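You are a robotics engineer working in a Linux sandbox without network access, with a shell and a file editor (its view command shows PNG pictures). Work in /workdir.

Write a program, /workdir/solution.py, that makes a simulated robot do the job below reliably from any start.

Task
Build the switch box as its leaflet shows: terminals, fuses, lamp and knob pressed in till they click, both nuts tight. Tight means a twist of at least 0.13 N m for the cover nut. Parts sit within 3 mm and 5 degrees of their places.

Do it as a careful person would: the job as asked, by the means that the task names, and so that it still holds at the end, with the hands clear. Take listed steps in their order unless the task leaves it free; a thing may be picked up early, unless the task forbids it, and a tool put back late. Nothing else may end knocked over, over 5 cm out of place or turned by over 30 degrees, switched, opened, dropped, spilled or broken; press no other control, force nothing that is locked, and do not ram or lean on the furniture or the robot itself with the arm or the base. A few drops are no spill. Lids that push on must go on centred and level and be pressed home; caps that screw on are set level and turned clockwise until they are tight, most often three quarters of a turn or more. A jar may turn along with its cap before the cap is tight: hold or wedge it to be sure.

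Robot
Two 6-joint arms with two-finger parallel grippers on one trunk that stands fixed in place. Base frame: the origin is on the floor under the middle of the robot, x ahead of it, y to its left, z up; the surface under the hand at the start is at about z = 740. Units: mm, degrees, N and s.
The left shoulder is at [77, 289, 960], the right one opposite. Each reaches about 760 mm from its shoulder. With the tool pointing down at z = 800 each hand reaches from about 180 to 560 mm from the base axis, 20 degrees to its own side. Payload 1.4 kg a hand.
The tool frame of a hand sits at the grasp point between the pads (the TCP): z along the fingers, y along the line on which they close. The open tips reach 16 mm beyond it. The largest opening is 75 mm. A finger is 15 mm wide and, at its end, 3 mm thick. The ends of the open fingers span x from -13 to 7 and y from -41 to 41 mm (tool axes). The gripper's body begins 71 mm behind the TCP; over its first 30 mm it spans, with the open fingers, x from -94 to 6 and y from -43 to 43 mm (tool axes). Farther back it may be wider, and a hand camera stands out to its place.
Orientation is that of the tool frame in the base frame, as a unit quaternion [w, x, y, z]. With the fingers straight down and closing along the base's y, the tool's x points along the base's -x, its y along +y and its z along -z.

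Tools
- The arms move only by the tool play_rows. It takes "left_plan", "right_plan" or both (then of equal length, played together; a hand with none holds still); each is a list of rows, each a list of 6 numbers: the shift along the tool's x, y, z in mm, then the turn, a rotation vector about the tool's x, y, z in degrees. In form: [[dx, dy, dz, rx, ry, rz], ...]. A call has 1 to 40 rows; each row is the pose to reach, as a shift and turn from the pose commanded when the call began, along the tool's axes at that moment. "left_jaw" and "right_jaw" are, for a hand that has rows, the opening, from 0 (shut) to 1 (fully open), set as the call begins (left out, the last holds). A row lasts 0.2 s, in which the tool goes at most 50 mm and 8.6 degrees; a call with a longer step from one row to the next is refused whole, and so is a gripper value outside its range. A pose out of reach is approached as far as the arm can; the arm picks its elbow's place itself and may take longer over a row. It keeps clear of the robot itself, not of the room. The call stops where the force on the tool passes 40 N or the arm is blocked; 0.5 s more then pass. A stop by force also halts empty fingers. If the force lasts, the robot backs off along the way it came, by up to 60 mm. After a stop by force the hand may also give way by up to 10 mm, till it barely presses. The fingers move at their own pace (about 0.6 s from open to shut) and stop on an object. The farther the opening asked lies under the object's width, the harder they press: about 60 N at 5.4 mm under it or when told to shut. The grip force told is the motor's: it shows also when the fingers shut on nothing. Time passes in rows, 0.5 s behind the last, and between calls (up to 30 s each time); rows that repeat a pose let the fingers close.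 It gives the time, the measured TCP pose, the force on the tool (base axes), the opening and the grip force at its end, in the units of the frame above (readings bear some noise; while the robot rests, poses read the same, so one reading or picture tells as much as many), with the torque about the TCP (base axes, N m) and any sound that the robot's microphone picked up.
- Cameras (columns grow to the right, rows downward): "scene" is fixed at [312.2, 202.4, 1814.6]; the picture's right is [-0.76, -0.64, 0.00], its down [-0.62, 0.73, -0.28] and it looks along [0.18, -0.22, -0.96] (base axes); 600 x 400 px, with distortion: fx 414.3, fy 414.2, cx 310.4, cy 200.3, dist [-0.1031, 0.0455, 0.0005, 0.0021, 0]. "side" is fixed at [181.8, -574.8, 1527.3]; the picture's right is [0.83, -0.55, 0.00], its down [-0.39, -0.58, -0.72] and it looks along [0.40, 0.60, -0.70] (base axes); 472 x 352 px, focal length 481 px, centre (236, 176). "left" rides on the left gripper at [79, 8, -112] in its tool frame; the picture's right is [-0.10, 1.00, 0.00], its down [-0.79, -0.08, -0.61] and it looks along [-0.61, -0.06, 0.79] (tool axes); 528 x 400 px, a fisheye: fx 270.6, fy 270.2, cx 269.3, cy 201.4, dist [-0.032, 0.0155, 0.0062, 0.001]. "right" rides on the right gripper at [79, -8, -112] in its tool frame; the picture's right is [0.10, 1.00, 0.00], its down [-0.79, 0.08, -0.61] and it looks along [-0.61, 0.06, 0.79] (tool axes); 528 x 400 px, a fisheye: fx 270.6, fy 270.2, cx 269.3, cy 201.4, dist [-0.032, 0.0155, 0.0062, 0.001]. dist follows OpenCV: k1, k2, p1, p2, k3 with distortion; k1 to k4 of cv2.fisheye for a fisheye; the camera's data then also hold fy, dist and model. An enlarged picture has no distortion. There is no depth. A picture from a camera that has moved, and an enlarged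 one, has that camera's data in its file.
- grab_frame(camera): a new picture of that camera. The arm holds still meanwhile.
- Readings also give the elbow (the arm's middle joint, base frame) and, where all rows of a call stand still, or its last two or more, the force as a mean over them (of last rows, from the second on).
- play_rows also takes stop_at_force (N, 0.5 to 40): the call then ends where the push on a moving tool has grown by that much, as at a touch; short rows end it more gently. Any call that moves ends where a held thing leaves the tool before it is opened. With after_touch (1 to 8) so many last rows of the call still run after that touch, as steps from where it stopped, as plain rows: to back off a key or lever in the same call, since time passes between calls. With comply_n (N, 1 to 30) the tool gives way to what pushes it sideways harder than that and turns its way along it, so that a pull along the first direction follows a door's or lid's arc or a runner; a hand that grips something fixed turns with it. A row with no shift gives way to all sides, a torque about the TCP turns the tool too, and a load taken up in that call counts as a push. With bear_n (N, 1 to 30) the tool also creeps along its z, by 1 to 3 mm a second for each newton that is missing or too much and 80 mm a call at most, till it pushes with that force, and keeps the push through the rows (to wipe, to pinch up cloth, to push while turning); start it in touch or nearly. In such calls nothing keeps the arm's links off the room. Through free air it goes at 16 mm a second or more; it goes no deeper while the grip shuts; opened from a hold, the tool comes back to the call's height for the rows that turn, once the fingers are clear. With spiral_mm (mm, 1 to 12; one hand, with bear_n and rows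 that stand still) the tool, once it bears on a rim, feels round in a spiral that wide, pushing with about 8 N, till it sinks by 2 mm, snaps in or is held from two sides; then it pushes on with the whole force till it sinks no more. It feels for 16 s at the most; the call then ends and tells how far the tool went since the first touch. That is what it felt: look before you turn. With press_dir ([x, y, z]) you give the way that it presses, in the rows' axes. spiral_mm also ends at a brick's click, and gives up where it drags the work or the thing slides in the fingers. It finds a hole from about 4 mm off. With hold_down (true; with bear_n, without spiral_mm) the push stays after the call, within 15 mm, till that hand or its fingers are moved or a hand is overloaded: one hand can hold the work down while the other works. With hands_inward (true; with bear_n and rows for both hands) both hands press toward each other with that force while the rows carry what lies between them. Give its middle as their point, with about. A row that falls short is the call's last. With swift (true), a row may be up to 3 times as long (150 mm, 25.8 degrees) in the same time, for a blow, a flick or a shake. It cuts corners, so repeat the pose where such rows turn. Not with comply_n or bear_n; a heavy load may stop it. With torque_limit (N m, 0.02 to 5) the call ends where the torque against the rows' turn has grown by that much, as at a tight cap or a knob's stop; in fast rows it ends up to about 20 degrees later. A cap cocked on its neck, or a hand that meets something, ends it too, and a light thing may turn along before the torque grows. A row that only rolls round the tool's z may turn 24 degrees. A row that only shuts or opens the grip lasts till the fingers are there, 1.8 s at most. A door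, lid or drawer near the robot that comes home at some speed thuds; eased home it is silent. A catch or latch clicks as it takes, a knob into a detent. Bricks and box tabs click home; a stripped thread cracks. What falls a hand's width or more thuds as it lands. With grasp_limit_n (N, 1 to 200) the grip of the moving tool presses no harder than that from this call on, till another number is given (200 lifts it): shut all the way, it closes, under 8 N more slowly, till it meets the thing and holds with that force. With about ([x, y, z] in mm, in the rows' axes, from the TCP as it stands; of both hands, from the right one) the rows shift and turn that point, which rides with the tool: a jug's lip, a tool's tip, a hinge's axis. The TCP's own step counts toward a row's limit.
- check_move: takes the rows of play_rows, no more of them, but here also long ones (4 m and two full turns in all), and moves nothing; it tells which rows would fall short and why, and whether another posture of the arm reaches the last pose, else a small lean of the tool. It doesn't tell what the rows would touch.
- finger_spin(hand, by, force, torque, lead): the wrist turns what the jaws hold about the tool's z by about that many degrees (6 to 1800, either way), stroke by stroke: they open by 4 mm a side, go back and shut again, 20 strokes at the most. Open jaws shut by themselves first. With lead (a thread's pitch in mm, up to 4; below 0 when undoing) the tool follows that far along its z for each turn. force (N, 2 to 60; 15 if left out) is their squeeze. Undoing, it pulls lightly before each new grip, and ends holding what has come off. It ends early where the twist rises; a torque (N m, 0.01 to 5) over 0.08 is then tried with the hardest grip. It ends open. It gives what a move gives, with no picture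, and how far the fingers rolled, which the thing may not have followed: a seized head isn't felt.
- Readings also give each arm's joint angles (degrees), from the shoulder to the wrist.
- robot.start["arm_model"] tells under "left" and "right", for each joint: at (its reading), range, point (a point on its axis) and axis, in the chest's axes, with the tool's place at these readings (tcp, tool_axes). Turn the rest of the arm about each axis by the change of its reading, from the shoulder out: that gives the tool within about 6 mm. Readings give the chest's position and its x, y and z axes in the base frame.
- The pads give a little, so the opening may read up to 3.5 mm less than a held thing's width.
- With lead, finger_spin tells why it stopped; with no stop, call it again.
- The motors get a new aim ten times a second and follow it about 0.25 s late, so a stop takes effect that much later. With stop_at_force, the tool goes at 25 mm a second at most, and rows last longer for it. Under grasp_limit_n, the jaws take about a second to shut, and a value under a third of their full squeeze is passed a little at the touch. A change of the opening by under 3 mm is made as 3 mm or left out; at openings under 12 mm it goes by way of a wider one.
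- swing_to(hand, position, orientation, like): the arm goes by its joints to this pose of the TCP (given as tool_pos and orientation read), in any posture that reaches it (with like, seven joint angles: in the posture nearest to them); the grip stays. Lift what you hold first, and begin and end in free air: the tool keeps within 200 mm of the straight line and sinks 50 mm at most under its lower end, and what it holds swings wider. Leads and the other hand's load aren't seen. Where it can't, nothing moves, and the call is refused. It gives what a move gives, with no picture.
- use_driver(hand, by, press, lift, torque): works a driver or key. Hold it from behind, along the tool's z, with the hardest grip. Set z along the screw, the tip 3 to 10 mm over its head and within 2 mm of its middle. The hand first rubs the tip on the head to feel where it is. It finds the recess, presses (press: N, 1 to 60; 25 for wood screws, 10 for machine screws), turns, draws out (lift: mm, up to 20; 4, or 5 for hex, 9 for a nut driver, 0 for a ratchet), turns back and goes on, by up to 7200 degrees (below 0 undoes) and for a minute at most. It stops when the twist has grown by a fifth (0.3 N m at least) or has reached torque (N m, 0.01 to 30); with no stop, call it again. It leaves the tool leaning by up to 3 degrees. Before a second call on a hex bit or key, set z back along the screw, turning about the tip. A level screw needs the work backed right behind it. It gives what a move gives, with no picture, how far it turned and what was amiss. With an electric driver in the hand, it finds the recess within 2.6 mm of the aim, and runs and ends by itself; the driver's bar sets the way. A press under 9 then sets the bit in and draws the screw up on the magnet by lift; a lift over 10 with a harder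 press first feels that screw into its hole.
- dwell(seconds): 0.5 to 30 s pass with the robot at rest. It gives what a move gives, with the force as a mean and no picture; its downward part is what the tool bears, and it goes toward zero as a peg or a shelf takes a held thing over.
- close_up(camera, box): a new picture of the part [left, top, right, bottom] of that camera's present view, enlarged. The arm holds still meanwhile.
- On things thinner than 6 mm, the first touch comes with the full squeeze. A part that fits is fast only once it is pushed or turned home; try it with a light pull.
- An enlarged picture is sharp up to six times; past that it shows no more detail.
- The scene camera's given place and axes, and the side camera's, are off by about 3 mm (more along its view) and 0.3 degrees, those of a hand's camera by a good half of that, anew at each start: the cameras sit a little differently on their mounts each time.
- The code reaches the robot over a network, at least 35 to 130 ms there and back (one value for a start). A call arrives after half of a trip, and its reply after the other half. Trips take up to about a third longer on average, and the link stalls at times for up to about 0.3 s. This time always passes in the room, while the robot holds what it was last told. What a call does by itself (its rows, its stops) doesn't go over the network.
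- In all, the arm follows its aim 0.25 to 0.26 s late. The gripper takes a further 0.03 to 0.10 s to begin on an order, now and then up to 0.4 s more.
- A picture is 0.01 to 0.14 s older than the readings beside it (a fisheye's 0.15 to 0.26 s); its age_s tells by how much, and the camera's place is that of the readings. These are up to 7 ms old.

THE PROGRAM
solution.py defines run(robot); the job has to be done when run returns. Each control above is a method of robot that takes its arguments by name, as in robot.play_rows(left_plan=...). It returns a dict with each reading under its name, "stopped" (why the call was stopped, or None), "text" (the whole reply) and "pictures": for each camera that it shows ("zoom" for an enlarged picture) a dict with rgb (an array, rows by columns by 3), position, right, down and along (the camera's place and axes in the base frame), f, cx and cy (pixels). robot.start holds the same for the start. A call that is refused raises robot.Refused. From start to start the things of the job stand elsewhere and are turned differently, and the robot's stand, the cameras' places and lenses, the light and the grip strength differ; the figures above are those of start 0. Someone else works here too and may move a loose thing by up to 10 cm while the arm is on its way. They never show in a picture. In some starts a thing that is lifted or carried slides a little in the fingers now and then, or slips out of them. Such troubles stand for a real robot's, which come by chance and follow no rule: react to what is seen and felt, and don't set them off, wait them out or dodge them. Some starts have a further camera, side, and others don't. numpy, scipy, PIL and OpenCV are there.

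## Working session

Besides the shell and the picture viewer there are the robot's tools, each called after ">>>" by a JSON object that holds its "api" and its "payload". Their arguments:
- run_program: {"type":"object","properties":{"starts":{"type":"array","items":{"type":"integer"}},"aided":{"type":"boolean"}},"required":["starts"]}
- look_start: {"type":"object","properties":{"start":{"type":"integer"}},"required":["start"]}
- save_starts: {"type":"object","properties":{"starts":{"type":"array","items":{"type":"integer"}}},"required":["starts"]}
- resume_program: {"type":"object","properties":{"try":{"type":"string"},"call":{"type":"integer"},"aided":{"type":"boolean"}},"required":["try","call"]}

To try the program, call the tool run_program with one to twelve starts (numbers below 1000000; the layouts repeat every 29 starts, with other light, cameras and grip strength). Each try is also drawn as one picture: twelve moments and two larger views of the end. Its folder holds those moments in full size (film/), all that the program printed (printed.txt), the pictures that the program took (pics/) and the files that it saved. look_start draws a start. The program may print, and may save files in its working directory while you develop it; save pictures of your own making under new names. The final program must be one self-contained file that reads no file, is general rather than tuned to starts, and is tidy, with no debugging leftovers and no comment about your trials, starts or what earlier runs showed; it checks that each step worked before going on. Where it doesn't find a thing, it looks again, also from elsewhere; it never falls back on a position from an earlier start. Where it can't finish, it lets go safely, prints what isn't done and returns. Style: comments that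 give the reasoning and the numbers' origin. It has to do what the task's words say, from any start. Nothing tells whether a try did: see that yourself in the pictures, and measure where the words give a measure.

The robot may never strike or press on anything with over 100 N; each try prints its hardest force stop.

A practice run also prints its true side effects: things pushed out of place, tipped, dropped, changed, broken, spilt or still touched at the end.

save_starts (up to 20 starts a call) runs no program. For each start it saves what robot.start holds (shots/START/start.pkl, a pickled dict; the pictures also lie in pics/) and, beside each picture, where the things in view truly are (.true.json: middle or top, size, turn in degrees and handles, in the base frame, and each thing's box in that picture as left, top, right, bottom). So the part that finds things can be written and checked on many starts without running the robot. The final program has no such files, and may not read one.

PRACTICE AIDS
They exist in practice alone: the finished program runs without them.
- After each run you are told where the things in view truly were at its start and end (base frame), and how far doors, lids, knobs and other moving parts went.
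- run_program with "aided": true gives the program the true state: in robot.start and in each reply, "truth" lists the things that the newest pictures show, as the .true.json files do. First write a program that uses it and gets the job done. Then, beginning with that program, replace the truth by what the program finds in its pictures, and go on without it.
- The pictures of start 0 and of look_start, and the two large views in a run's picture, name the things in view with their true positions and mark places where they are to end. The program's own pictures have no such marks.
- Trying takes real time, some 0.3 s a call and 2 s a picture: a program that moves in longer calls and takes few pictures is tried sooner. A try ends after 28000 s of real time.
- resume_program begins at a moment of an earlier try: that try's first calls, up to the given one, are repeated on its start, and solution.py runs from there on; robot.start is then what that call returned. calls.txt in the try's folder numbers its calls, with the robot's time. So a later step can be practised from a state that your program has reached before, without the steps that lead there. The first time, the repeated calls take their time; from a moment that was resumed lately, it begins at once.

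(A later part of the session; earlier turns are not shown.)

View /workdir/tmp/m.png

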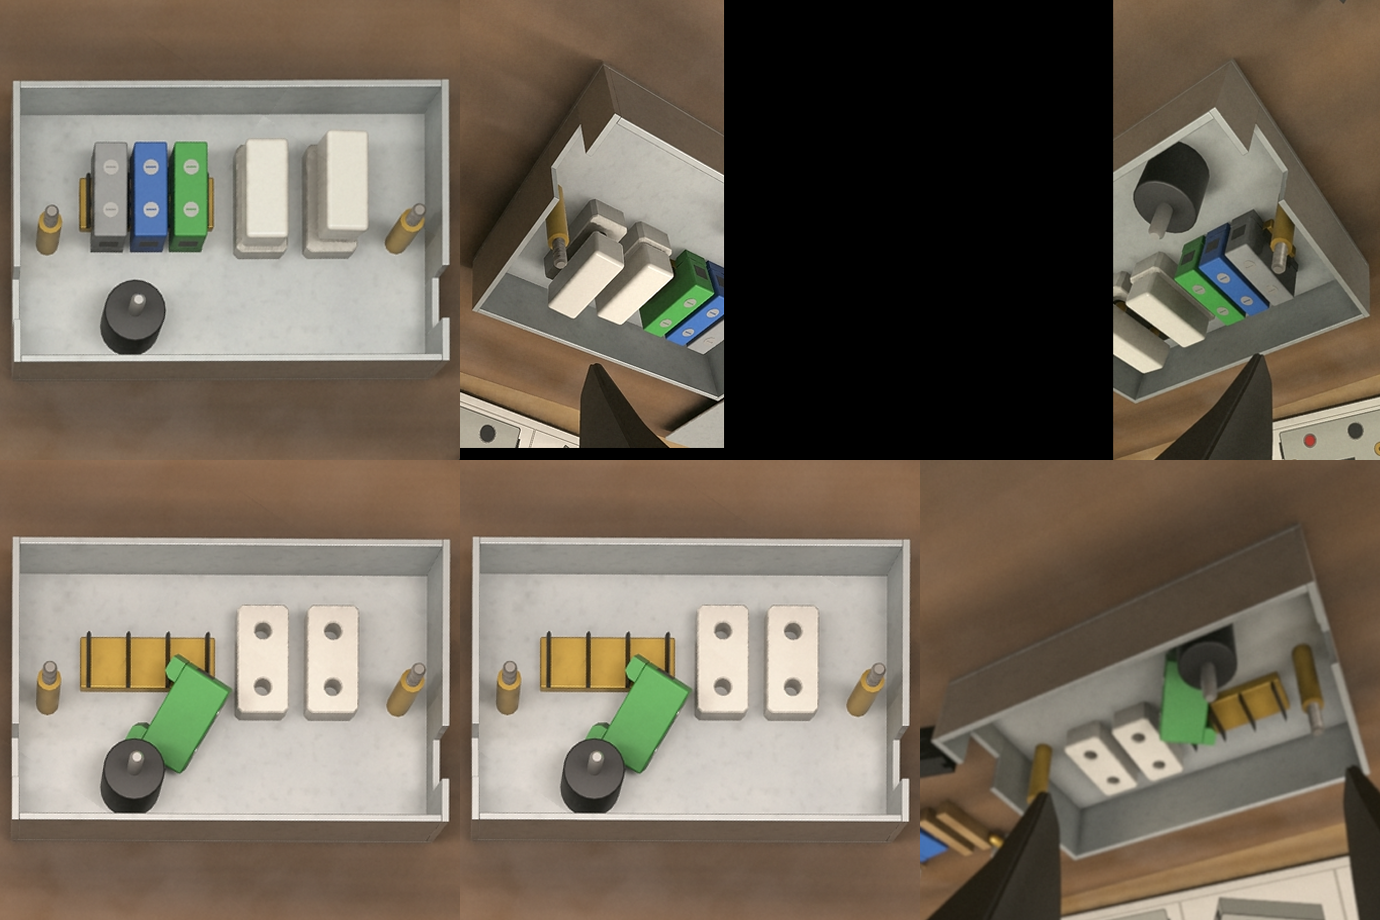

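```bash
cd /workdir; ls; wc -l lib/*.py; diff -r lib snap | head -300
```

```text
build.py
exp
good
lib
lib_ctx10
lib_ctx11
lib_ctx12
lib_ctx13
lib_ctx14
lib_ctx15
lib_ctx4
lib_ctx5
lib_ctx7
lib_ctx9
pics
runs
shots
snap
solution.py
src
start0
tmp
trace.txt
   280 lib/arm.py
    46 lib/devtools.py
   230 lib/finding.py
   182 lib/geometry.py
   569 lib/hands.py
   224 lib/job.py
   217 lib/models.py
   136 lib/shapes.py
   412 lib/things.py
    55 lib/tracing.py
   222 lib/vision.py
  2573 total
Binary files lib/__pycache__/arm.cpython-313.pyc and snap/__pycache__/arm.cpython-313.pyc differ
Binary files lib/__pycache__/devtools.cpython-313.pyc and snap/__pycache__/devtools.cpython-313.pyc differ
Binary files lib/__pycache__/finding.cpython-313.pyc and snap/__pycache__/finding.cpython-313.pyc differ
Binary files lib/__pycache__/geometry.cpython-313.pyc and snap/__pycache__/geometry.cpython-313.pyc differ
Binary files lib/__pycache__/hands.cpython-313.pyc and snap/__pycache__/hands.cpython-313.pyc differ
Binary files lib/__pycache__/job.cpython-313.pyc and snap/__pycache__/job.cpython-313.pyc differ
Binary files lib/__pycache__/models.cpython-313.pyc and snap/__pycache__/models.cpython-313.pyc differ
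Binary files lib/__pycache__/shapes.cpython-313.pyc and snap/__pycache__/shapes.cpython-313.pyc differ
Binary files lib/__pycache__/things.cpython-313.pyc and snap/__pycache__/things.cpython-313.pyc differ
Binary files lib/__pycache__/tracing.cpython-313.pyc and snap/__pycache__/tracing.cpython-313.pyc differ
Binary files lib/__pycache__/vision.cpython-313.pyc and snap/__pycache__/vision.cpython-313.pyc differ
diff -r lib/finding.py snap/finding.py
119,134d118
<     def rummage(self, part, ghosts):
<         """The pose of a part that has fallen into the open box, if any. There it may lie any way, and pale on pale."""
<         view, bench, shape, options = self.view.cut(apply(self.bench.box, BOX.corners)), self.bench, part.kind.shape, []
<         scale = view.f / norm((view.T - bench.box)[:3, 3])
<         for tilt, spin in itertools.product(range(0, 181, 18), range(0, 360 // len(part.kind.twins), 18)):
<             attitude = bench.box @ shift(Z * 30) @ turn(X * tilt) @ turn(Z * spin)
<             for T in search(view, shape, attitude, 85 * scale, range(0, 360, 12), 4) if tilt % 180 or not spin else ():
<                 options.append(Fit([view], shape, T, level_spread(T, 3, 0.5, 9, 9), (3, 1.8)))
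<         options.sort(key=lambda fit: -fit.evidence(view, 1.6 * scale))
<         poses = [self.rested(part, fit.T) for fit in options if self.likely(part, along_sight(view, fit.T, bench.box[2, 3] + 20)[:3, 3], ghosts)]
<         fits = [Fit([self.view], shape, T, level_spread(T, 1, 0.1, 2, 3), (1.8, 1.3)) for T in poses[:25] if bench.in_box(T[:3, 3])]
<         for fit in fits:
<             trace('  cand', part.name, fit.T[:3, 3], fit.T[2, :3], fit.count, fit.found, fit.evidence(self.view, 1.6 * scale))
<         fit = max(fits, key=lambda fit: fit.evidence(self.view, 1.6 * scale), default=None)
<         return fit
< 
diff -r lib/things.py snap/things.py
111,113d110
<     def in_box(self, spot):
<         return not self.cover.seated and (np.abs(apply(inv(self.box), spot)[:2]) < BOX.high[:2]).all()
< 
diff -r lib/vision.py snap/vision.py
50,56d49
<     def cut(self, points):
<         """The part of the view that shows these points, without its screens."""
<         uv = np.clip(self.project(points), 0, self.size).astype(int)
<         (left, top), (right, bottom) = uv.min(axis=0), uv.max(axis=0)
<         cx, cy = self.centre + 0.5 - (left, top)
<         return View({'rgb': self.rgb[top:bottom, left:right], 'f': self.f, 'cx': cx, 'cy': cy}, self.T)
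< 
```

```bash
cd /workdir; cat build.py; cat exp/dev.py
```

```text
"""Joins lib/*.py into one file. `build.py` writes the final solution.py; `build.py FILE` writes it there."""
import re,sys
HEAD=open('/workdir/lib/head.txt').read()
out=[]
for m in 'geometry shapes models vision arm things finding hands job'.split():
    L=open(f'/workdir/lib/{m}.py').read().split('\n')
    L=[l for l in L if not re.match(r'\s*(trace\(|checkpoint\(|from tracing|from \w+ import \*|move\.costs)',l)]
    out.append('\n'.join(L).strip('\n'))
s=HEAD+'\n\n\n'.join(out)+'\n'
s=re.sub(r'( +)move = (Move\(.*\))\n +return move\n',r'\1return \2\n',s)
compile(s,'solution','exec')
assert 'trace' not in s and 'devtools' not in s
open(sys.argv[1] if len(sys.argv)>1 else '/workdir/solution.py','w').write(s);print(len(s.split('\n')),'lines')
import sys;sys.path.insert(0,'/workdir/snap')
import job,hands,tracing,numpy as np
from tracing import *
RESUME=None      # (run folder, call)
NUTS=True
HIDE=False
NOCLICK=False
DROP=0
def truth(name):
    t=S['robot'].truth
    if not t: return ''
    t=t if isinstance(t,list) else t['things']
    return [(x['centre'],x['foot_top_z'],x['yaw'],x['tilt']) for x in t if x['name'] in (name,'switch box') and x['centre'][2]>768 and abs(x['centre'][0]-520)<70]
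insp=hands.Hand.inspect
def inspect(self,part,seat,move,r=0):
    h=insp(self,part,seat,move,r);trace('   truth',truth(part.name));return h
hands.Hand.inspect=inspect
if not NUTS:
    fin=job.Job.finish
    def finish(self,seat,move):
        if seat.fastening!='thread': return fin(self,seat,move)
        self.use(move.arm).inspect(move.part,seat,move);move.part.done=True;return True
    job.Job.finish=finish
if NOCLICK:
    ph=hands.Hand.press_home
    def press_home(self,seat,home,point):
        if self.part and seat.fastening=='click': self.press(home,point,3)
        else: ph(self,seat,home,point)
    hands.Hand.press_home=press_home
if HIDE:
    seek=job.Job.seek
    def hidden(self):
        job.Job.seek=seek;old=[p.T for p in self.bench.parts]
        for p in self.bench.parts:
            if p is not self.bench.cover: p.T=None
        seek(self)
        for p,T in zip(self.bench.parts,old): trace('HAND-FOUND',p.name,None if p.T is None else p.T[:3,3],T[:3,3]);p.T=T
    job.Job.seek=hidden
if DROP:
    import arm as A
    play0=A.Arm.play;H=[];D=dict(n=0,rng=None)
    init0=hands.Hand.__init__
    def init(self,a,b): init0(self,a,b);H.append(self)
    hands.Hand.__init__=init
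    def play(self,aims,opening=None,**o):
        h=[h for h in H if h.arm is self][0]
        if D['rng'] is None: D['rng']=np.random.default_rng(int(abs(self.robot.start['left_tool_pos'][0])*1000))
        if h.part and not h.part.seated and opening is None and self.opening>5 and h.part.kind is not hands.COVER and D['n']<6 and D['rng'].random()<DROP:
            k=D['rng'].integers(len(aims))+1;D['n']+=1
            play0(self,aims[:k]);play0(self,[self.aim],h.width+8);play0(self,[self.aim]*2,0)
            trace('DROPPED',h.part.name,(hands.inv(h.bench.box)@self.tool()@h.grip)[:3,3])
            raise A.Blocked('the held thing left the tool')
        play0(self,aims,opening,**o)
    A.Arm.play=play
def run(robot):
    if not RESUME: return job.run(Counting(robot))
    j=restore(robot,*RESUME);j.troubles=job.Mishap,job.Blocked,robot.Refused
    n=sum(p.done for p in j.bench.parts);j.steps=j.steps[len(j.steps)-12+n:];j.prepare=lambda:None
    job.Job,J=(lambda robot:j),job.Job
    tracing.checkpoint0=tracing.checkpoint
    def ck(o,tag):
        job.Job=J;p=o.__dict__.pop('prepare',None);tracing.checkpoint(o,tag)
    job.checkpoint=ck
    job.run(S['robot'])
```

```bash
cd /workdir; cat lib/head.txt; cat lib/job.py lib/finding.py
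```

```text
"""Builds the switch box as its leaflet shows, with two soft arms and their cameras.

The parts are found by their colours and edges in the scene camera's picture. The readings of the arms are
some millimetres and degrees off, so each hand learns where it truly is from pictures of the box. A planner
picks the hand and grasp for each part, and lays the part down to take it anew where one grasp won't do.
Each part is lined up by sight, pressed or screwed home, and looked at before the next one is fetched.
"""
from hands import *

# ----------------------------------------------------------------------------------------------------
# The job
# ----------------------------------------------------------------------------------------------------


def leaflet():
    """The parts with their seats, in the leaflet's order. The heights follow from the shapes."""
    steps = [(Part(name + ' terminal', TERMINAL, tone), Seat((RAIL_X, y, 18.6), 'click', 8.2, 3, Y))
             for name, tone, y in zip(('green', 'blue', 'grey'), ('green', 'blue', 'pale'), SLOTS)]
    steps += [(Part('fuse carrier', FUSE, 'pale'), Seat((RAIL_X, y, 22.4), 'click', 9.3, 8.6)) for y in HOLDERS]
    # A hand's camera takes the grommet in its fingers for 0.3 mm nearer than it is.
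    steps += [(Part('cable grommet', GROMMET, 'dark'), Seat((NOTCH_X - 0.3, y, 29.3), 'push', 21.3, 0, X, (0.45, 2.5, 1.2, 1.5), 7))
              for y in (NOTCH_Y, -NOTCH_Y)]
    steps += [(Part('cover panel', COVER, 'pale'), Seat((0, 0, COVER_TOP), 'push', 16, 0, within=(0.6, 2.5, 0.8, 0.35), gap=4.5))]
    steps += [(Part('cover nut', NUT, 'brass'), Seat((0, y, 52.0), 'thread', 13.5, 6.1, within=(0.6, 3, 1.2, 3), gap=4.5))
              for y in STUDS]
    steps += [(Part('fluted knob', KNOB, 'dark'), Seat((*SHAFT, 53.7), 'click', 9.3, 3, within=(0.6, 2.5, 1.2, 3))),
              (Part('pilot lamp', LAMP, 'red'), Seat((*LAMP_HOLE, 44.8), 'click', 15.8, 3, within=(0.6, 2.5, 1.2, 3)))]
    return steps


def patch(x0, x1, y0, y1):
    """A grid of points on the board's level."""
    return np.array(list(itertools.product(np.linspace(x0, x1, 30), np.linspace(y0, y1, 50), [BOARD_TOP])))


class Job:
    def __init__(self, robot):
        self.robot, self.steps = robot, leaflet()
        self.bench = Bench([part for part, _ in self.steps])
        self.hands = {arm: Hand(arm, self.bench) for arm in (Arm(robot, side) for side in SIDE)}
        self.troubles = Mishap, Blocked, robot.Refused
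        self.correction = np.eye(4)         # of the scene camera's place

    # Finding

    def overview(self):
        """An enlarged scene picture of the board and a margin round it."""
        (x, y), (dx, dy) = self.bench.board[:2, 3], BOARD_HALF + 75
        view = scene_view(self.robot, patch(x - dx, x + dx - 30, y - dy, y + dy), 5.5, 2.0)
        view.T = self.correction @ view.T
        return view

    def glances(self):
        """Views of the room in the arms' reach: from the scene camera, then from the hands."""
        for _ in range(2):
            yield scene_view(self.robot, patch(330, 720, -300, 330), 2.5, 1.0)
        for arm in self.hands:
            arm.swing(ik(arm.hand, pointing((400, 60 * SIDE[arm.hand], BOARD_TOP + 250), lean=10)))
            view = arm.look(patch(400, 640, -230, 270))
            arm.swing(self.hands[arm].parked)
            yield view

    def find_board(self):
        """Finds the box and the board round it. The board's height corrects the scene camera's."""
        bench = self.bench
        for glance in self.glances():
            fit = locate(glance, BOX, shift((520, 20, BOARD_TOP)), 160)
            if fit.found > 0.45:
                bench.board = bench.box = fit.T
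                view = self.overview()
                board = locate(view, GROUND, fit.T, 20, 8).T
                self.correction = shift(Z * (BOARD_TOP - board[2, 3]))
                bench.board, bench.box, view.T = self.correction @ board, self.correction @ board, self.correction @ view.T
                return view
        raise Mishap('the box is not to be seen')

    def missing(self):
        return [part for part in self.bench.parts if part.T is None]

    def find_missing(self, view, spot, ghosts=()):
        """Looks for the missing parts in a view; for the cover, round a spot, on its rest or on the board."""
        bench = self.bench
        if bench.cover.T is None:
            fit = max((locate(view, COVER.shape, frame(bench.board[:3, :3], (*spot[:2], BOARD_TOP + z + COVER_TOP - RIM)), 120)
                       for z in (NEST_TOP, 0)), key=lambda fit: fit.found)
            bench.cover.T = fit.T if fit.found > 0.45 else None
        Finder(view, bench, [part for part in self.missing() if part is not bench.cover]).find(ghosts)
        trace('SURVEY missing', [p.name for p in self.missing()], view=view, items=[(p.kind.shape, p.T) for p in bench.parts if p.T is not None] + [(BOX, bench.box)])

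    def survey(self, view=None):
        """Finds the box, the board and all loose parts anew with the scene camera. Both arms have to be parked."""
        bench, view = self.bench, view or self.overview()
        shape, T = bench.landmark()
        fit = locate(view, shape, T, 120)
        trace('survey box', fit.found, untwist(inv(T) @ fit.T))
        if fit.found < 0.45:
            raise Mishap('the box is not to be seen')
        bench.move_box(T, fit.T)
        # Either the board has stayed, or it has taken the box along.
        bench.board = max((level_fit(view, GROUND, start) for start in (bench.board, bench.box)), key=lambda fit: fit.found).T
        trace('survey board', bench.board[:3, 3], rvec(bench.board))
        for part in bench.parts:
            part.T = part.T if part.seated else None
        self.find_missing(view, apply(bench.board, (*COVER_REST, 0)), bench.ghosts)

    def seek(self, last_seen=()):
        """Looks for what is still missing with the hands' cameras: where parts were last seen, then all over the board."""
        bench = self.bench
        grid = [(x, y, 0) for y in (-290, -100, 100, 290) for x in (-110, 70)]
        for spot in [*filter(bench.vacant, last_seen), *apply(bench.board, grid)]:
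            if self.missing():
                self.find_missing(self.use(list(self.hands)[int(spot[1] < 0)]).look_over(spot, 125), spot)

    # Working

    def use(self, arm):
        """The hand of an arm, once the other one is out of its way."""
        for other, hand in self.hands.items():
            if other is not arm:
                hand.park()
        return self.hands[arm]

    def plan(self, name, seat, failed):
        """The moves that bring a loose part of this name to a seat, the nearest one if it can be taken.

        Where none can be taken with room to spare, one is shoved into the open first."""
        bench, arms, plans = self.bench, list(self.hands), []
        parts = [part for part in bench.parts if part.name == name and not part.seated and part.T is not None]
        for part in sorted(parts, key=lambda part: norm((bench.box @ seat.T - part.T)[:3, 3])):
            plans.append(Planner(bench, arms, part).plan(seat, failed))
            trace('PLAN', name, plans[-1][0], [__import__('devtools').describe(move, bench.box) for move in plans[-1][1]])
            if plans[-1][0] < LAST_RESORT and part.misses < 2:
                return plans[-1][1]
        for part in parts:
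            shove = part.kind is not COVER and part.shoves < 3 and best_shove(bench, arms, part)
            if shove:
                trace('PLAN shove', name, shove[0].hand, shove[1][:3, 3], shove[2][:3, 3], shove[1][:3, 2], shove[1][:3, 1])
                self.use(shove[0]).shove(part, *shove[1:])
                raise Mishap('the %s had to be shoved into the open' % name)
        if not any(moves for _, moves in plans):
            raise Mishap('no %s is %s' % (name, 'in reach' if parts else 'to be seen'))
        return min(plans, key=lambda plan: plan[0])[1]

    def recover(self):
        """Clears the hands away and finds everything anew."""
        for hand in self.hands.values():
            hand.withdraw()
        last_seen = [part.T[:3, 3] for part in self.bench.parts if part.T is not None]
        self.survey()
        self.seek(last_seen)

    def install(self, name, seat):
        """Brings a part to a seat, makes it fast and sees that it is home. Goes on from wherever a mishap leaves it."""
        move, troubled, failed_holds, failed_turns = None, False, [], []
        self.bench.ghosts.clear()
        for _ in range(15):
            failed = failed_holds
            try:
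                if troubled:
                    self.recover()
                    troubled = False
                if not (move and move.part.seated):
                    for move in self.plan(name, seat, failed):
                        hand = self.use(move.arm)
                        if not hand.pick(move.part, move):
                            break
                        if not move.last:
                            hand.lay(move)
                    if not hand.part:
                        continue
                    hand.insert(seat, move)
                if seat.fastening == 'thread':
                    # The grasp that has brought a nut may be a poor one for turning it.
                    failed = failed_turns
                    move = [move, *Planner(self.bench, list(self.hands), move.part).plan(seat, failed)[1]][-1]
                    trace('PLAN turning', __import__('devtools').describe(move, self.bench.box))
                return self.finish(seat, move)
            except self.troubles as trouble:
                print('%s: %s' % (name, trouble))
                trace('TROUBLE', name, trouble)
                troubled = True
                failed += [(move.arm, move.index)] if move else []
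        return False

    def finish(self, seat, move):
        """Works on a seated part till it is fast and a picture shows it home. Returns whether the job can go on."""
        part, heights = move.part, []
        for repeat in range(9):
            heights.append(self.use(move.arm).inspect(part, seat, move, repeat))
            # A click may have gone unheard: short of it a part stands 1 mm or more too high, which several pictures tell.
            silent = seat.fastening == 'click' and len(heights) > 2 and np.median(heights) < 0.7
            part.done = part.fast and heights[-1] < 2 or silent
            if part.done:
                break
            if seat.fastening == 'thread':
                part.fast = False
                self.use(move.arm).screw(part, seat, move, heights[-1])
            elif push := best_push(self.bench, list(self.hands), part):
                self.use(push[0]).push(part, seat, push[1], heights[-1])
        return part.done or part.fast

    def prepare(self):
        for arm, hand in self.hands.items():
            arm.swing(hand.parked)
        self.survey(self.find_board())
        for hand in self.hands.values():
            if not self.use(hand.arm).calibrate():
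                raise Mishap('the %s hand does not find the box' % hand.arm.hand)
        self.seek()

    def do(self):
        self.prepare()
        for part, seat in self.steps:
            checkpoint(self, part.name)
            if not self.install(part.name, seat):
                return


def run(robot):
    job = Job(robot)
    try:
        job.do()
    except job.troubles as trouble:
        print(trouble)
    for hand in job.hands.values():
        try:
            hand.withdraw()
        except job.troubles as trouble:
            print(trouble)
    undone = [part.name for part in job.bench.parts if not part.done]
    print('Not done: ' + ', '.join(undone) if undone else 'The switch box is built.')
from things import *

# ----------------------------------------------------------------------------------------------------
# Finding the things
# ----------------------------------------------------------------------------------------------------

# Colours are taken as logarithms against the board's, which takes out the light. Hues: red and blue over green.
# A shaded face is lit by the wood round it, so each hue is taken as the way from two thirds of it to the whole.
HUES = {'wood': (0, 0), 'plain': (-0.19, 0.18), 'blue': (-0.54, 0.61), 'green': (-0.73, -0.34),
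        'brass': (-0.02, -0.45), 'gleam': (-0.14, -0.14), 'red': (1.08, -0.07)}
TABLE_COLOUR = np.array([0.25, 0.27, 0.18])
# Plain things differ in their level of green: black is -0.3 (0.1 where it gleams), a grey terminal 0.4, a fuse 0.77.
BLACK_BELOW, DARK_BELOW, PALE_ABOVE, FUSE_ABOVE = -0.55, 0.22, -0.15, 0.58
GLEAM_ABOVE = 0.52      # brass that mirrors a lamp has nearly the table's hue, but is lighter


def outlines(view, shape, T, tone=None):
    """The outlines of a shape's solids in a view; with a tone, of those that have it (pale, if not painted)."""
    return [cv2.convexHull(view.project(apply(T, hull)).astype(np.float32))[:, 0]
            for k, hull in enumerate(shape.hulls) if tone in (None, shape.tones.get(k, 'pale'))]


def fill(image, polygons, value, rim=0):
    for polygon in polygons:
        polygon = np.int32(np.clip(polygon, -1e4, 1e4) * 16)
        cv2.fillConvexPoly(image, polygon, value, shift=4)
        if rim:
            cv2.polylines(image, [polygon], True, value, 2 * rim, shift=4)
    return image


def on_level(view, uv, z):
    """The point at the height z that shows at a pixel."""
    ray = view.rays(uv)[0]
    return view.T[:3, 3] + ray * (z - view.T[2, 3]) / min(ray[2], -0.01)


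def along_sight(view, T, z):
    """T, shifted along the line of sight till its origin is at the height z."""
    return frame(T[:3, :3], on_level(view, view.project(T[:3, 3]), z))


def level_spread(T, aside, up, tilt, yaw):
    """The covariance of the pose T from its deviations in the room's axes."""
    return spread_in(frame(T[:3, :3].T), (aside, aside, up, tilt, tilt, yaw))


def level_fit(view, shape, T, rise=0.05):
    """The fit of a large thing that stands level within about 10 mm of T."""
    return Fit([view], shape, T, (8, 8, rise, 0.02, 0.02, 3), (12, 8, 6, 4, 2.5, 1.5, 1.2))


def locate(view, shape, T, reach, rise=0.05):
    """The best fit of a large thing that stands level, within `reach` mm of T and turned any way."""
    pixels, best = reach * view.f / norm(T[:3, 3] - view.T[:3, 3]), None
    for yaw in sorted(range(-87, 91, 3), key=abs):
        for S in search(view, shape, T @ turn(Z * yaw), pixels, count=2):
            fit = level_fit(view, shape, along_sight(view, frame(T[:3, :3] @ rot(Z * yaw), S[:3, 3]), T[2, 3]), rise)
            best = fit if best is None or fit.found * fit.count > best.found * best.count else best
        if best.found > 0.6:
            break
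    return best


class Finder:
    """Finds loose parts in one view: by colour, then by outline in every way that they may lie, then by edges."""

    def __init__(self, view, bench, parts):
        self.view, self.bench, self.parts, self.sightings = view, bench, list(parts), {}
        view.screens += [(BOX, bench.box, 0.5), (FIXTURES, bench.board, -1.0)]
        view.shading = True         # it shifts with the light, so it spoils a measure, but it tells which way up a part is
        log = np.log(cv2.GaussianBlur(view.rgb.astype(np.float32), (0, 0), 1.2) + 10)
        uv = view.grid(30)
        ground = np.array([on_level(view, p, bench.board[2, 3]) for p in uv])
        off_board = (np.abs(apply(inv(bench.board), ground)[:, :2]) > BOARD_HALF).any(axis=1)
        wood = log[uv[:, 1].astype(int), uv[:, 0].astype(int)] - np.outer(off_board, TABLE_COLOUR)
        log -= np.median(wood[view.unscreened(ground) | (np.arange(len(uv)) == 0)], axis=0).astype(np.float32)
        self.level = log[..., 1]
        far = np.array([np.minimum(*((log[..., 0] - self.level - share * red) ** 2
                                     + (log[..., 2] - self.level - share * blue) ** 2 for share in (0.67, 1)))
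                        for red, blue in HUES.values()])
        like = np.exp((far.min(axis=0) - far) / 0.008)
        like = dict(zip(HUES, like / like.sum(axis=0)))
        # The board's sheen is half plain, so the less plain a pixel is, the darker it has to be to count as dark.
        plain = np.minimum((log[..., 2] - log[..., 0]) / np.ptp(HUES['plain']), 1)
        like['dark'] = np.maximum(like['plain'] * (self.level < DARK_BELOW - 0.8 * (1 - plain)), self.level < BLACK_BELOW)
        like['pale'] = like['plain'] * np.clip(0.5 + 2 * (self.level - PALE_ABOVE), 0.3, 1)
        like['brass'] += like.pop('gleam') * (self.level > GLEAM_ABOVE)
        # A pixel votes for a tone (1) or against it (-1); where a known thing has that tone, it says nothing.
        self.votes = {tone: (2 * share - 1) * view.rgb.any(axis=2) for tone, share in like.items()}
        for shape, T, _ in view.screens:
            if shape is not FIXTURES:
                self.strike_out(shape, T)
        for part in bench.parts:
            if part.T is not None and part not in parts:
                self.strike_out(part.kind.shape, part.T)

    def strike_out(self, shape, T):
        """Small parts may still be found on the box and the cover, where those have another tone."""
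        if (apply(inv(self.view.T) @ T, shape.corners)[:, 2] > 1).any():
            for tone, votes in self.votes.items():
                fill(votes, outlines(self.view, shape, T, tone if shape in (BOX, COVER.shape) else None), 0, rim=3)

    def find(self, ghosts=()):
        """Gives the parts their poses, the surest first."""
        while self.parts:
            blobs = {tone: self.blobs(tone) for tone in {part.tone for part in self.parts}}
            options = [(*self.sighting(part, blob), part) for part in self.parts for blob in blobs[part.tone]]
            options = [(worth, score, T, part) for worth, score, T, part in options
                       if score > 0.45 and self.likely(part, T[:3, 3], ghosts)]
            if not options:
                break
            worth, score, T, part = max(options, key=lambda option: 0.5 * option[0] + option[1])
            trace('found', part.name, worth, score, np.r_[T[:3, 3], T[2, :3]], np.sort([o[1] for o in options if o[3] is part])[-3:])
            part.T = T
            self.strike_out(part.kind.shape, T)
            self.parts.remove(part)

    def rummage(self, part, ghosts):
        """The pose of a part that has fallen into the open box, if any. There it may lie any way, and pale on pale."""
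        view, bench, shape, options = self.view.cut(apply(self.bench.box, BOX.corners)), self.bench, part.kind.shape, []
        scale = view.f / norm((view.T - bench.box)[:3, 3])
        for tilt, spin in itertools.product(range(0, 181, 18), range(0, 360 // len(part.kind.twins), 18)):
            attitude = bench.box @ shift(Z * 30) @ turn(X * tilt) @ turn(Z * spin)
            for T in search(view, shape, attitude, 85 * scale, range(0, 360, 12), 4) if tilt % 180 or not spin else ():
                options.append(Fit([view], shape, T, level_spread(T, 3, 0.5, 9, 9), (3, 1.8)))
        options.sort(key=lambda fit: -fit.evidence(view, 1.6 * scale))
        poses = [self.rested(part, fit.T) for fit in options if self.likely(part, along_sight(view, fit.T, bench.box[2, 3] + 20)[:3, 3], ghosts)]
        fits = [Fit([self.view], shape, T, level_spread(T, 1, 0.1, 2, 3), (1.8, 1.3)) for T in poses[:25] if bench.in_box(T[:3, 3])]
        for fit in fits:
            trace('  cand', part.name, fit.T[:3, 3], fit.T[2, :3], fit.count, fit.found, fit.evidence(self.view, 1.6 * scale))
        fit = max(fits, key=lambda fit: fit.evidence(self.view, 1.6 * scale), default=None)
        return fit

    def likely(self, part, spot, ghosts):
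        """A part lies neither where another does, nor where its kind has proved a ghost, nor behind the board."""
        return (self.bench.vacant(spot) and all(norm(spot - place) > 9 for kind, place in ghosts if kind is part.kind)
                and apply(inv(self.bench.board), spot)[0] < BOARD_HALF[0] + 35)

    def blobs(self, tone):
        """Boxes round the patches of a tone: left, top, width, height and their area."""
        mask = cv2.morphologyEx(np.uint8(self.votes[tone] > 0.2), cv2.MORPH_OPEN, np.ones((7, 7)))
        return [tuple(blob) for blob in cv2.connectedComponentsWithStats(mask)[2][1:] if blob[4] > 150]

    def sighting(self, part, blob):
        """The pose in which the part explains a blob best: how much speaks for it, how well (0 to 1) it fits, the pose."""
        key = part.kind, part.tone, blob
        if key not in self.sightings:
            self.sightings[key] = max(self.candidates(part, blob), key=lambda option: option[0], default=(0, 0, None))
        return self.sightings[key]

    def ways(self, part, spot):
        """Groups of like poses that a part may have at a spot, with a toll for an unlikely lie, and if they lean."""
        kind, board = part.kind, self.bench.board
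        local = apply(inv(board), spot)
        leans = [np.eye(4)] + [turn(np.cross(Z, board[:3, k]) * np.sign(local[k]) * degrees)
                               for k in (0, 1) for degrees in (17, 33) if abs(abs(local[k]) - BOARD_HALF[k] - 5) < 22]
        for (k, lie), lean in itertools.product(enumerate(kind.lies), leans):
            yaws = np.arange(0, 360 // (len(kind.twins) if abs(lie[2, 2]) > 0.9 else 1), 15)
            for some in np.split(yaws, 4 if len(yaws) == 24 else 1):
                yield 0.02 * k, lean is not leans[0], [shift(spot) @ lean @ turn(Z * yaw) @ lie for yaw in some]
        for T in self.bench.stands(kind):
            if norm((T[:3, 3] - spot)[:2] / [2, 1]) < 15:
                yield -0.15, False, [T @ turn(Z * yaw) for yaw in (-8, 0, 8)]

    def rested(self, part, T):
        """T, shifted along the line of sight till the part rests on what is under it. A slight tilt is dropped."""
        up = part.kind.up(T)
        level = angle(up, Z) < 6
        if level:
            T = frame(rot(np.degrees(np.cross(up, Z))) @ T[:3, :3], T[:3, 3])
        for _ in range(3):
            skin = apply(T, part.kind.shape.skin)
            floor = self.bench.floor(T[None, :3, 3] if level else skin, part)
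            # A level part whose middle is this near the board can't be beside it.
            if level and (np.abs(apply(inv(self.bench.board), T[:3, 3])[:2]) < BOARD_HALF + 4).all():
                floor = np.maximum(floor, self.bench.board[2, 3])
            T = along_sight(self.view, T, T[2, 3] + np.percentile(floor - skin[:, 2], 100 if level else 97))
        return T

    def unpropped(self, part, T):
        """Whether a part is tilted without bearing on two levels. It may still lean on a neighbour, but seldom does."""
        skin = apply(T, part.kind.shape.skin)
        floor = self.bench.floor(skin, part)
        return angle(part.kind.up(T), Z) > 3 and np.ptp(floor[skin[:, 2] - floor < (skin[:, 2] - floor).min() + 4.5]) < 5

    def candidates(self, part, blob):
        view, shape = self.view, part.kind.shape
        middle, z = np.add(blob[:2], np.divide(blob[2:4], 2)), self.bench.board[2, 3]
        z = self.bench.floor(on_level(view, middle, z + 10)[None], part)[0]
        spot = on_level(view, middle, z + 10) - 10 * Z
        scale = view.f / max(apply(inv(view.T), spot)[2], 1)       # pixels a mm; the outlines are matched at one a mm
        area = blob[4] / scale ** 2
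        if not 60 < area < 3500:
            return
        radius = int(1.3 * part.kind.radius) + 4
        size = (np.divide(blob[2:4], scale) + 2 * radius).astype(int)
        corner = middle - size * scale / 2

        def cut(image):
            warp = np.c_[np.eye(2) * scale, corner]
            return cv2.warpAffine(cv2.blur(image, (round(scale),) * 2), warp, size.tolist(), flags=cv2.WARP_INVERSE_MAP | 1)

        def outline(T, origin, extent):
            return fill(np.zeros(extent[::-1], np.float32), [(p - origin) / scale for p in outlines(view, shape, T)], 1)

        def match(T):
            template = outline(T, view.project(T[:3, 3]) - radius * scale, (2 * radius,) * 2)
            _, gain, _, at = cv2.minMaxLoc(cv2.matchTemplate(votes, template, cv2.TM_CCORR))
            return gain, frame(T[:3, :3], on_level(view, corner + np.add(at, radius) * scale, T[2, 3]))
        votes = np.max([cut(self.votes[tone]) for tone in {part.tone, *shape.tones.values()}], axis=0)
        matches = [(*max(map(match, poses), key=lambda m: m[0]), toll, leans) for toll, leans, poses in self.ways(part, spot)]
        matches.sort(key=lambda m: -m[0] * (1 - 2 * m[2]))
        matches = matches[:20] + [(gain, T, toll, True) for gain, T, toll, leans in matches[:2] if toll >= 0 and not leans]
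        blurs = np.array([2, 1.3, 0.8, 0.6]) * scale ** 0.8 + 0.4
        for gain, T, toll, leans in matches:
            if gain > max(0.7 * matches[0][0], 0.4 * min(area, 400)):
                tilt = 9 if leans else 0.1
                T = self.rested(part, Fit([view], shape, T, level_spread(T, 3, 0.5, tilt, 10), blurs).T)
                fit = Fit([view], shape, T, level_spread(T, 1, 0.1, 0.1, 3), blurs[-2:])
                inside = outline(fit.T, corner, size) > 0
                filled = votes[inside].sum() / max(inside.sum(), min(area, 1.3 * inside.sum()), 1)
                score = fit.found * (0.5 + 0.5 * filled) + 0.15 * filled
                if part.tone == 'pale' and inside.any():
                    light = np.percentile(cut(self.level)[inside], 70)
                    score -= np.clip((FUSE_ABOVE - light) * (1 if part.kind is FUSE else -1), 0, 0.15)
                worth = fit.evidence(view, 1.6 * scale) / (4 * part.kind.radius) + 0.5 * filled - toll
                worth -= 0.15 * self.unpropped(part, fit.T)
                trace('  cand', part.name, fit.T[:3, 3], fit.T[2, :3], gain, toll, self.unpropped(part, fit.T), fit.found, filled, score, worth)
                yield worth, score, fit.T
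```

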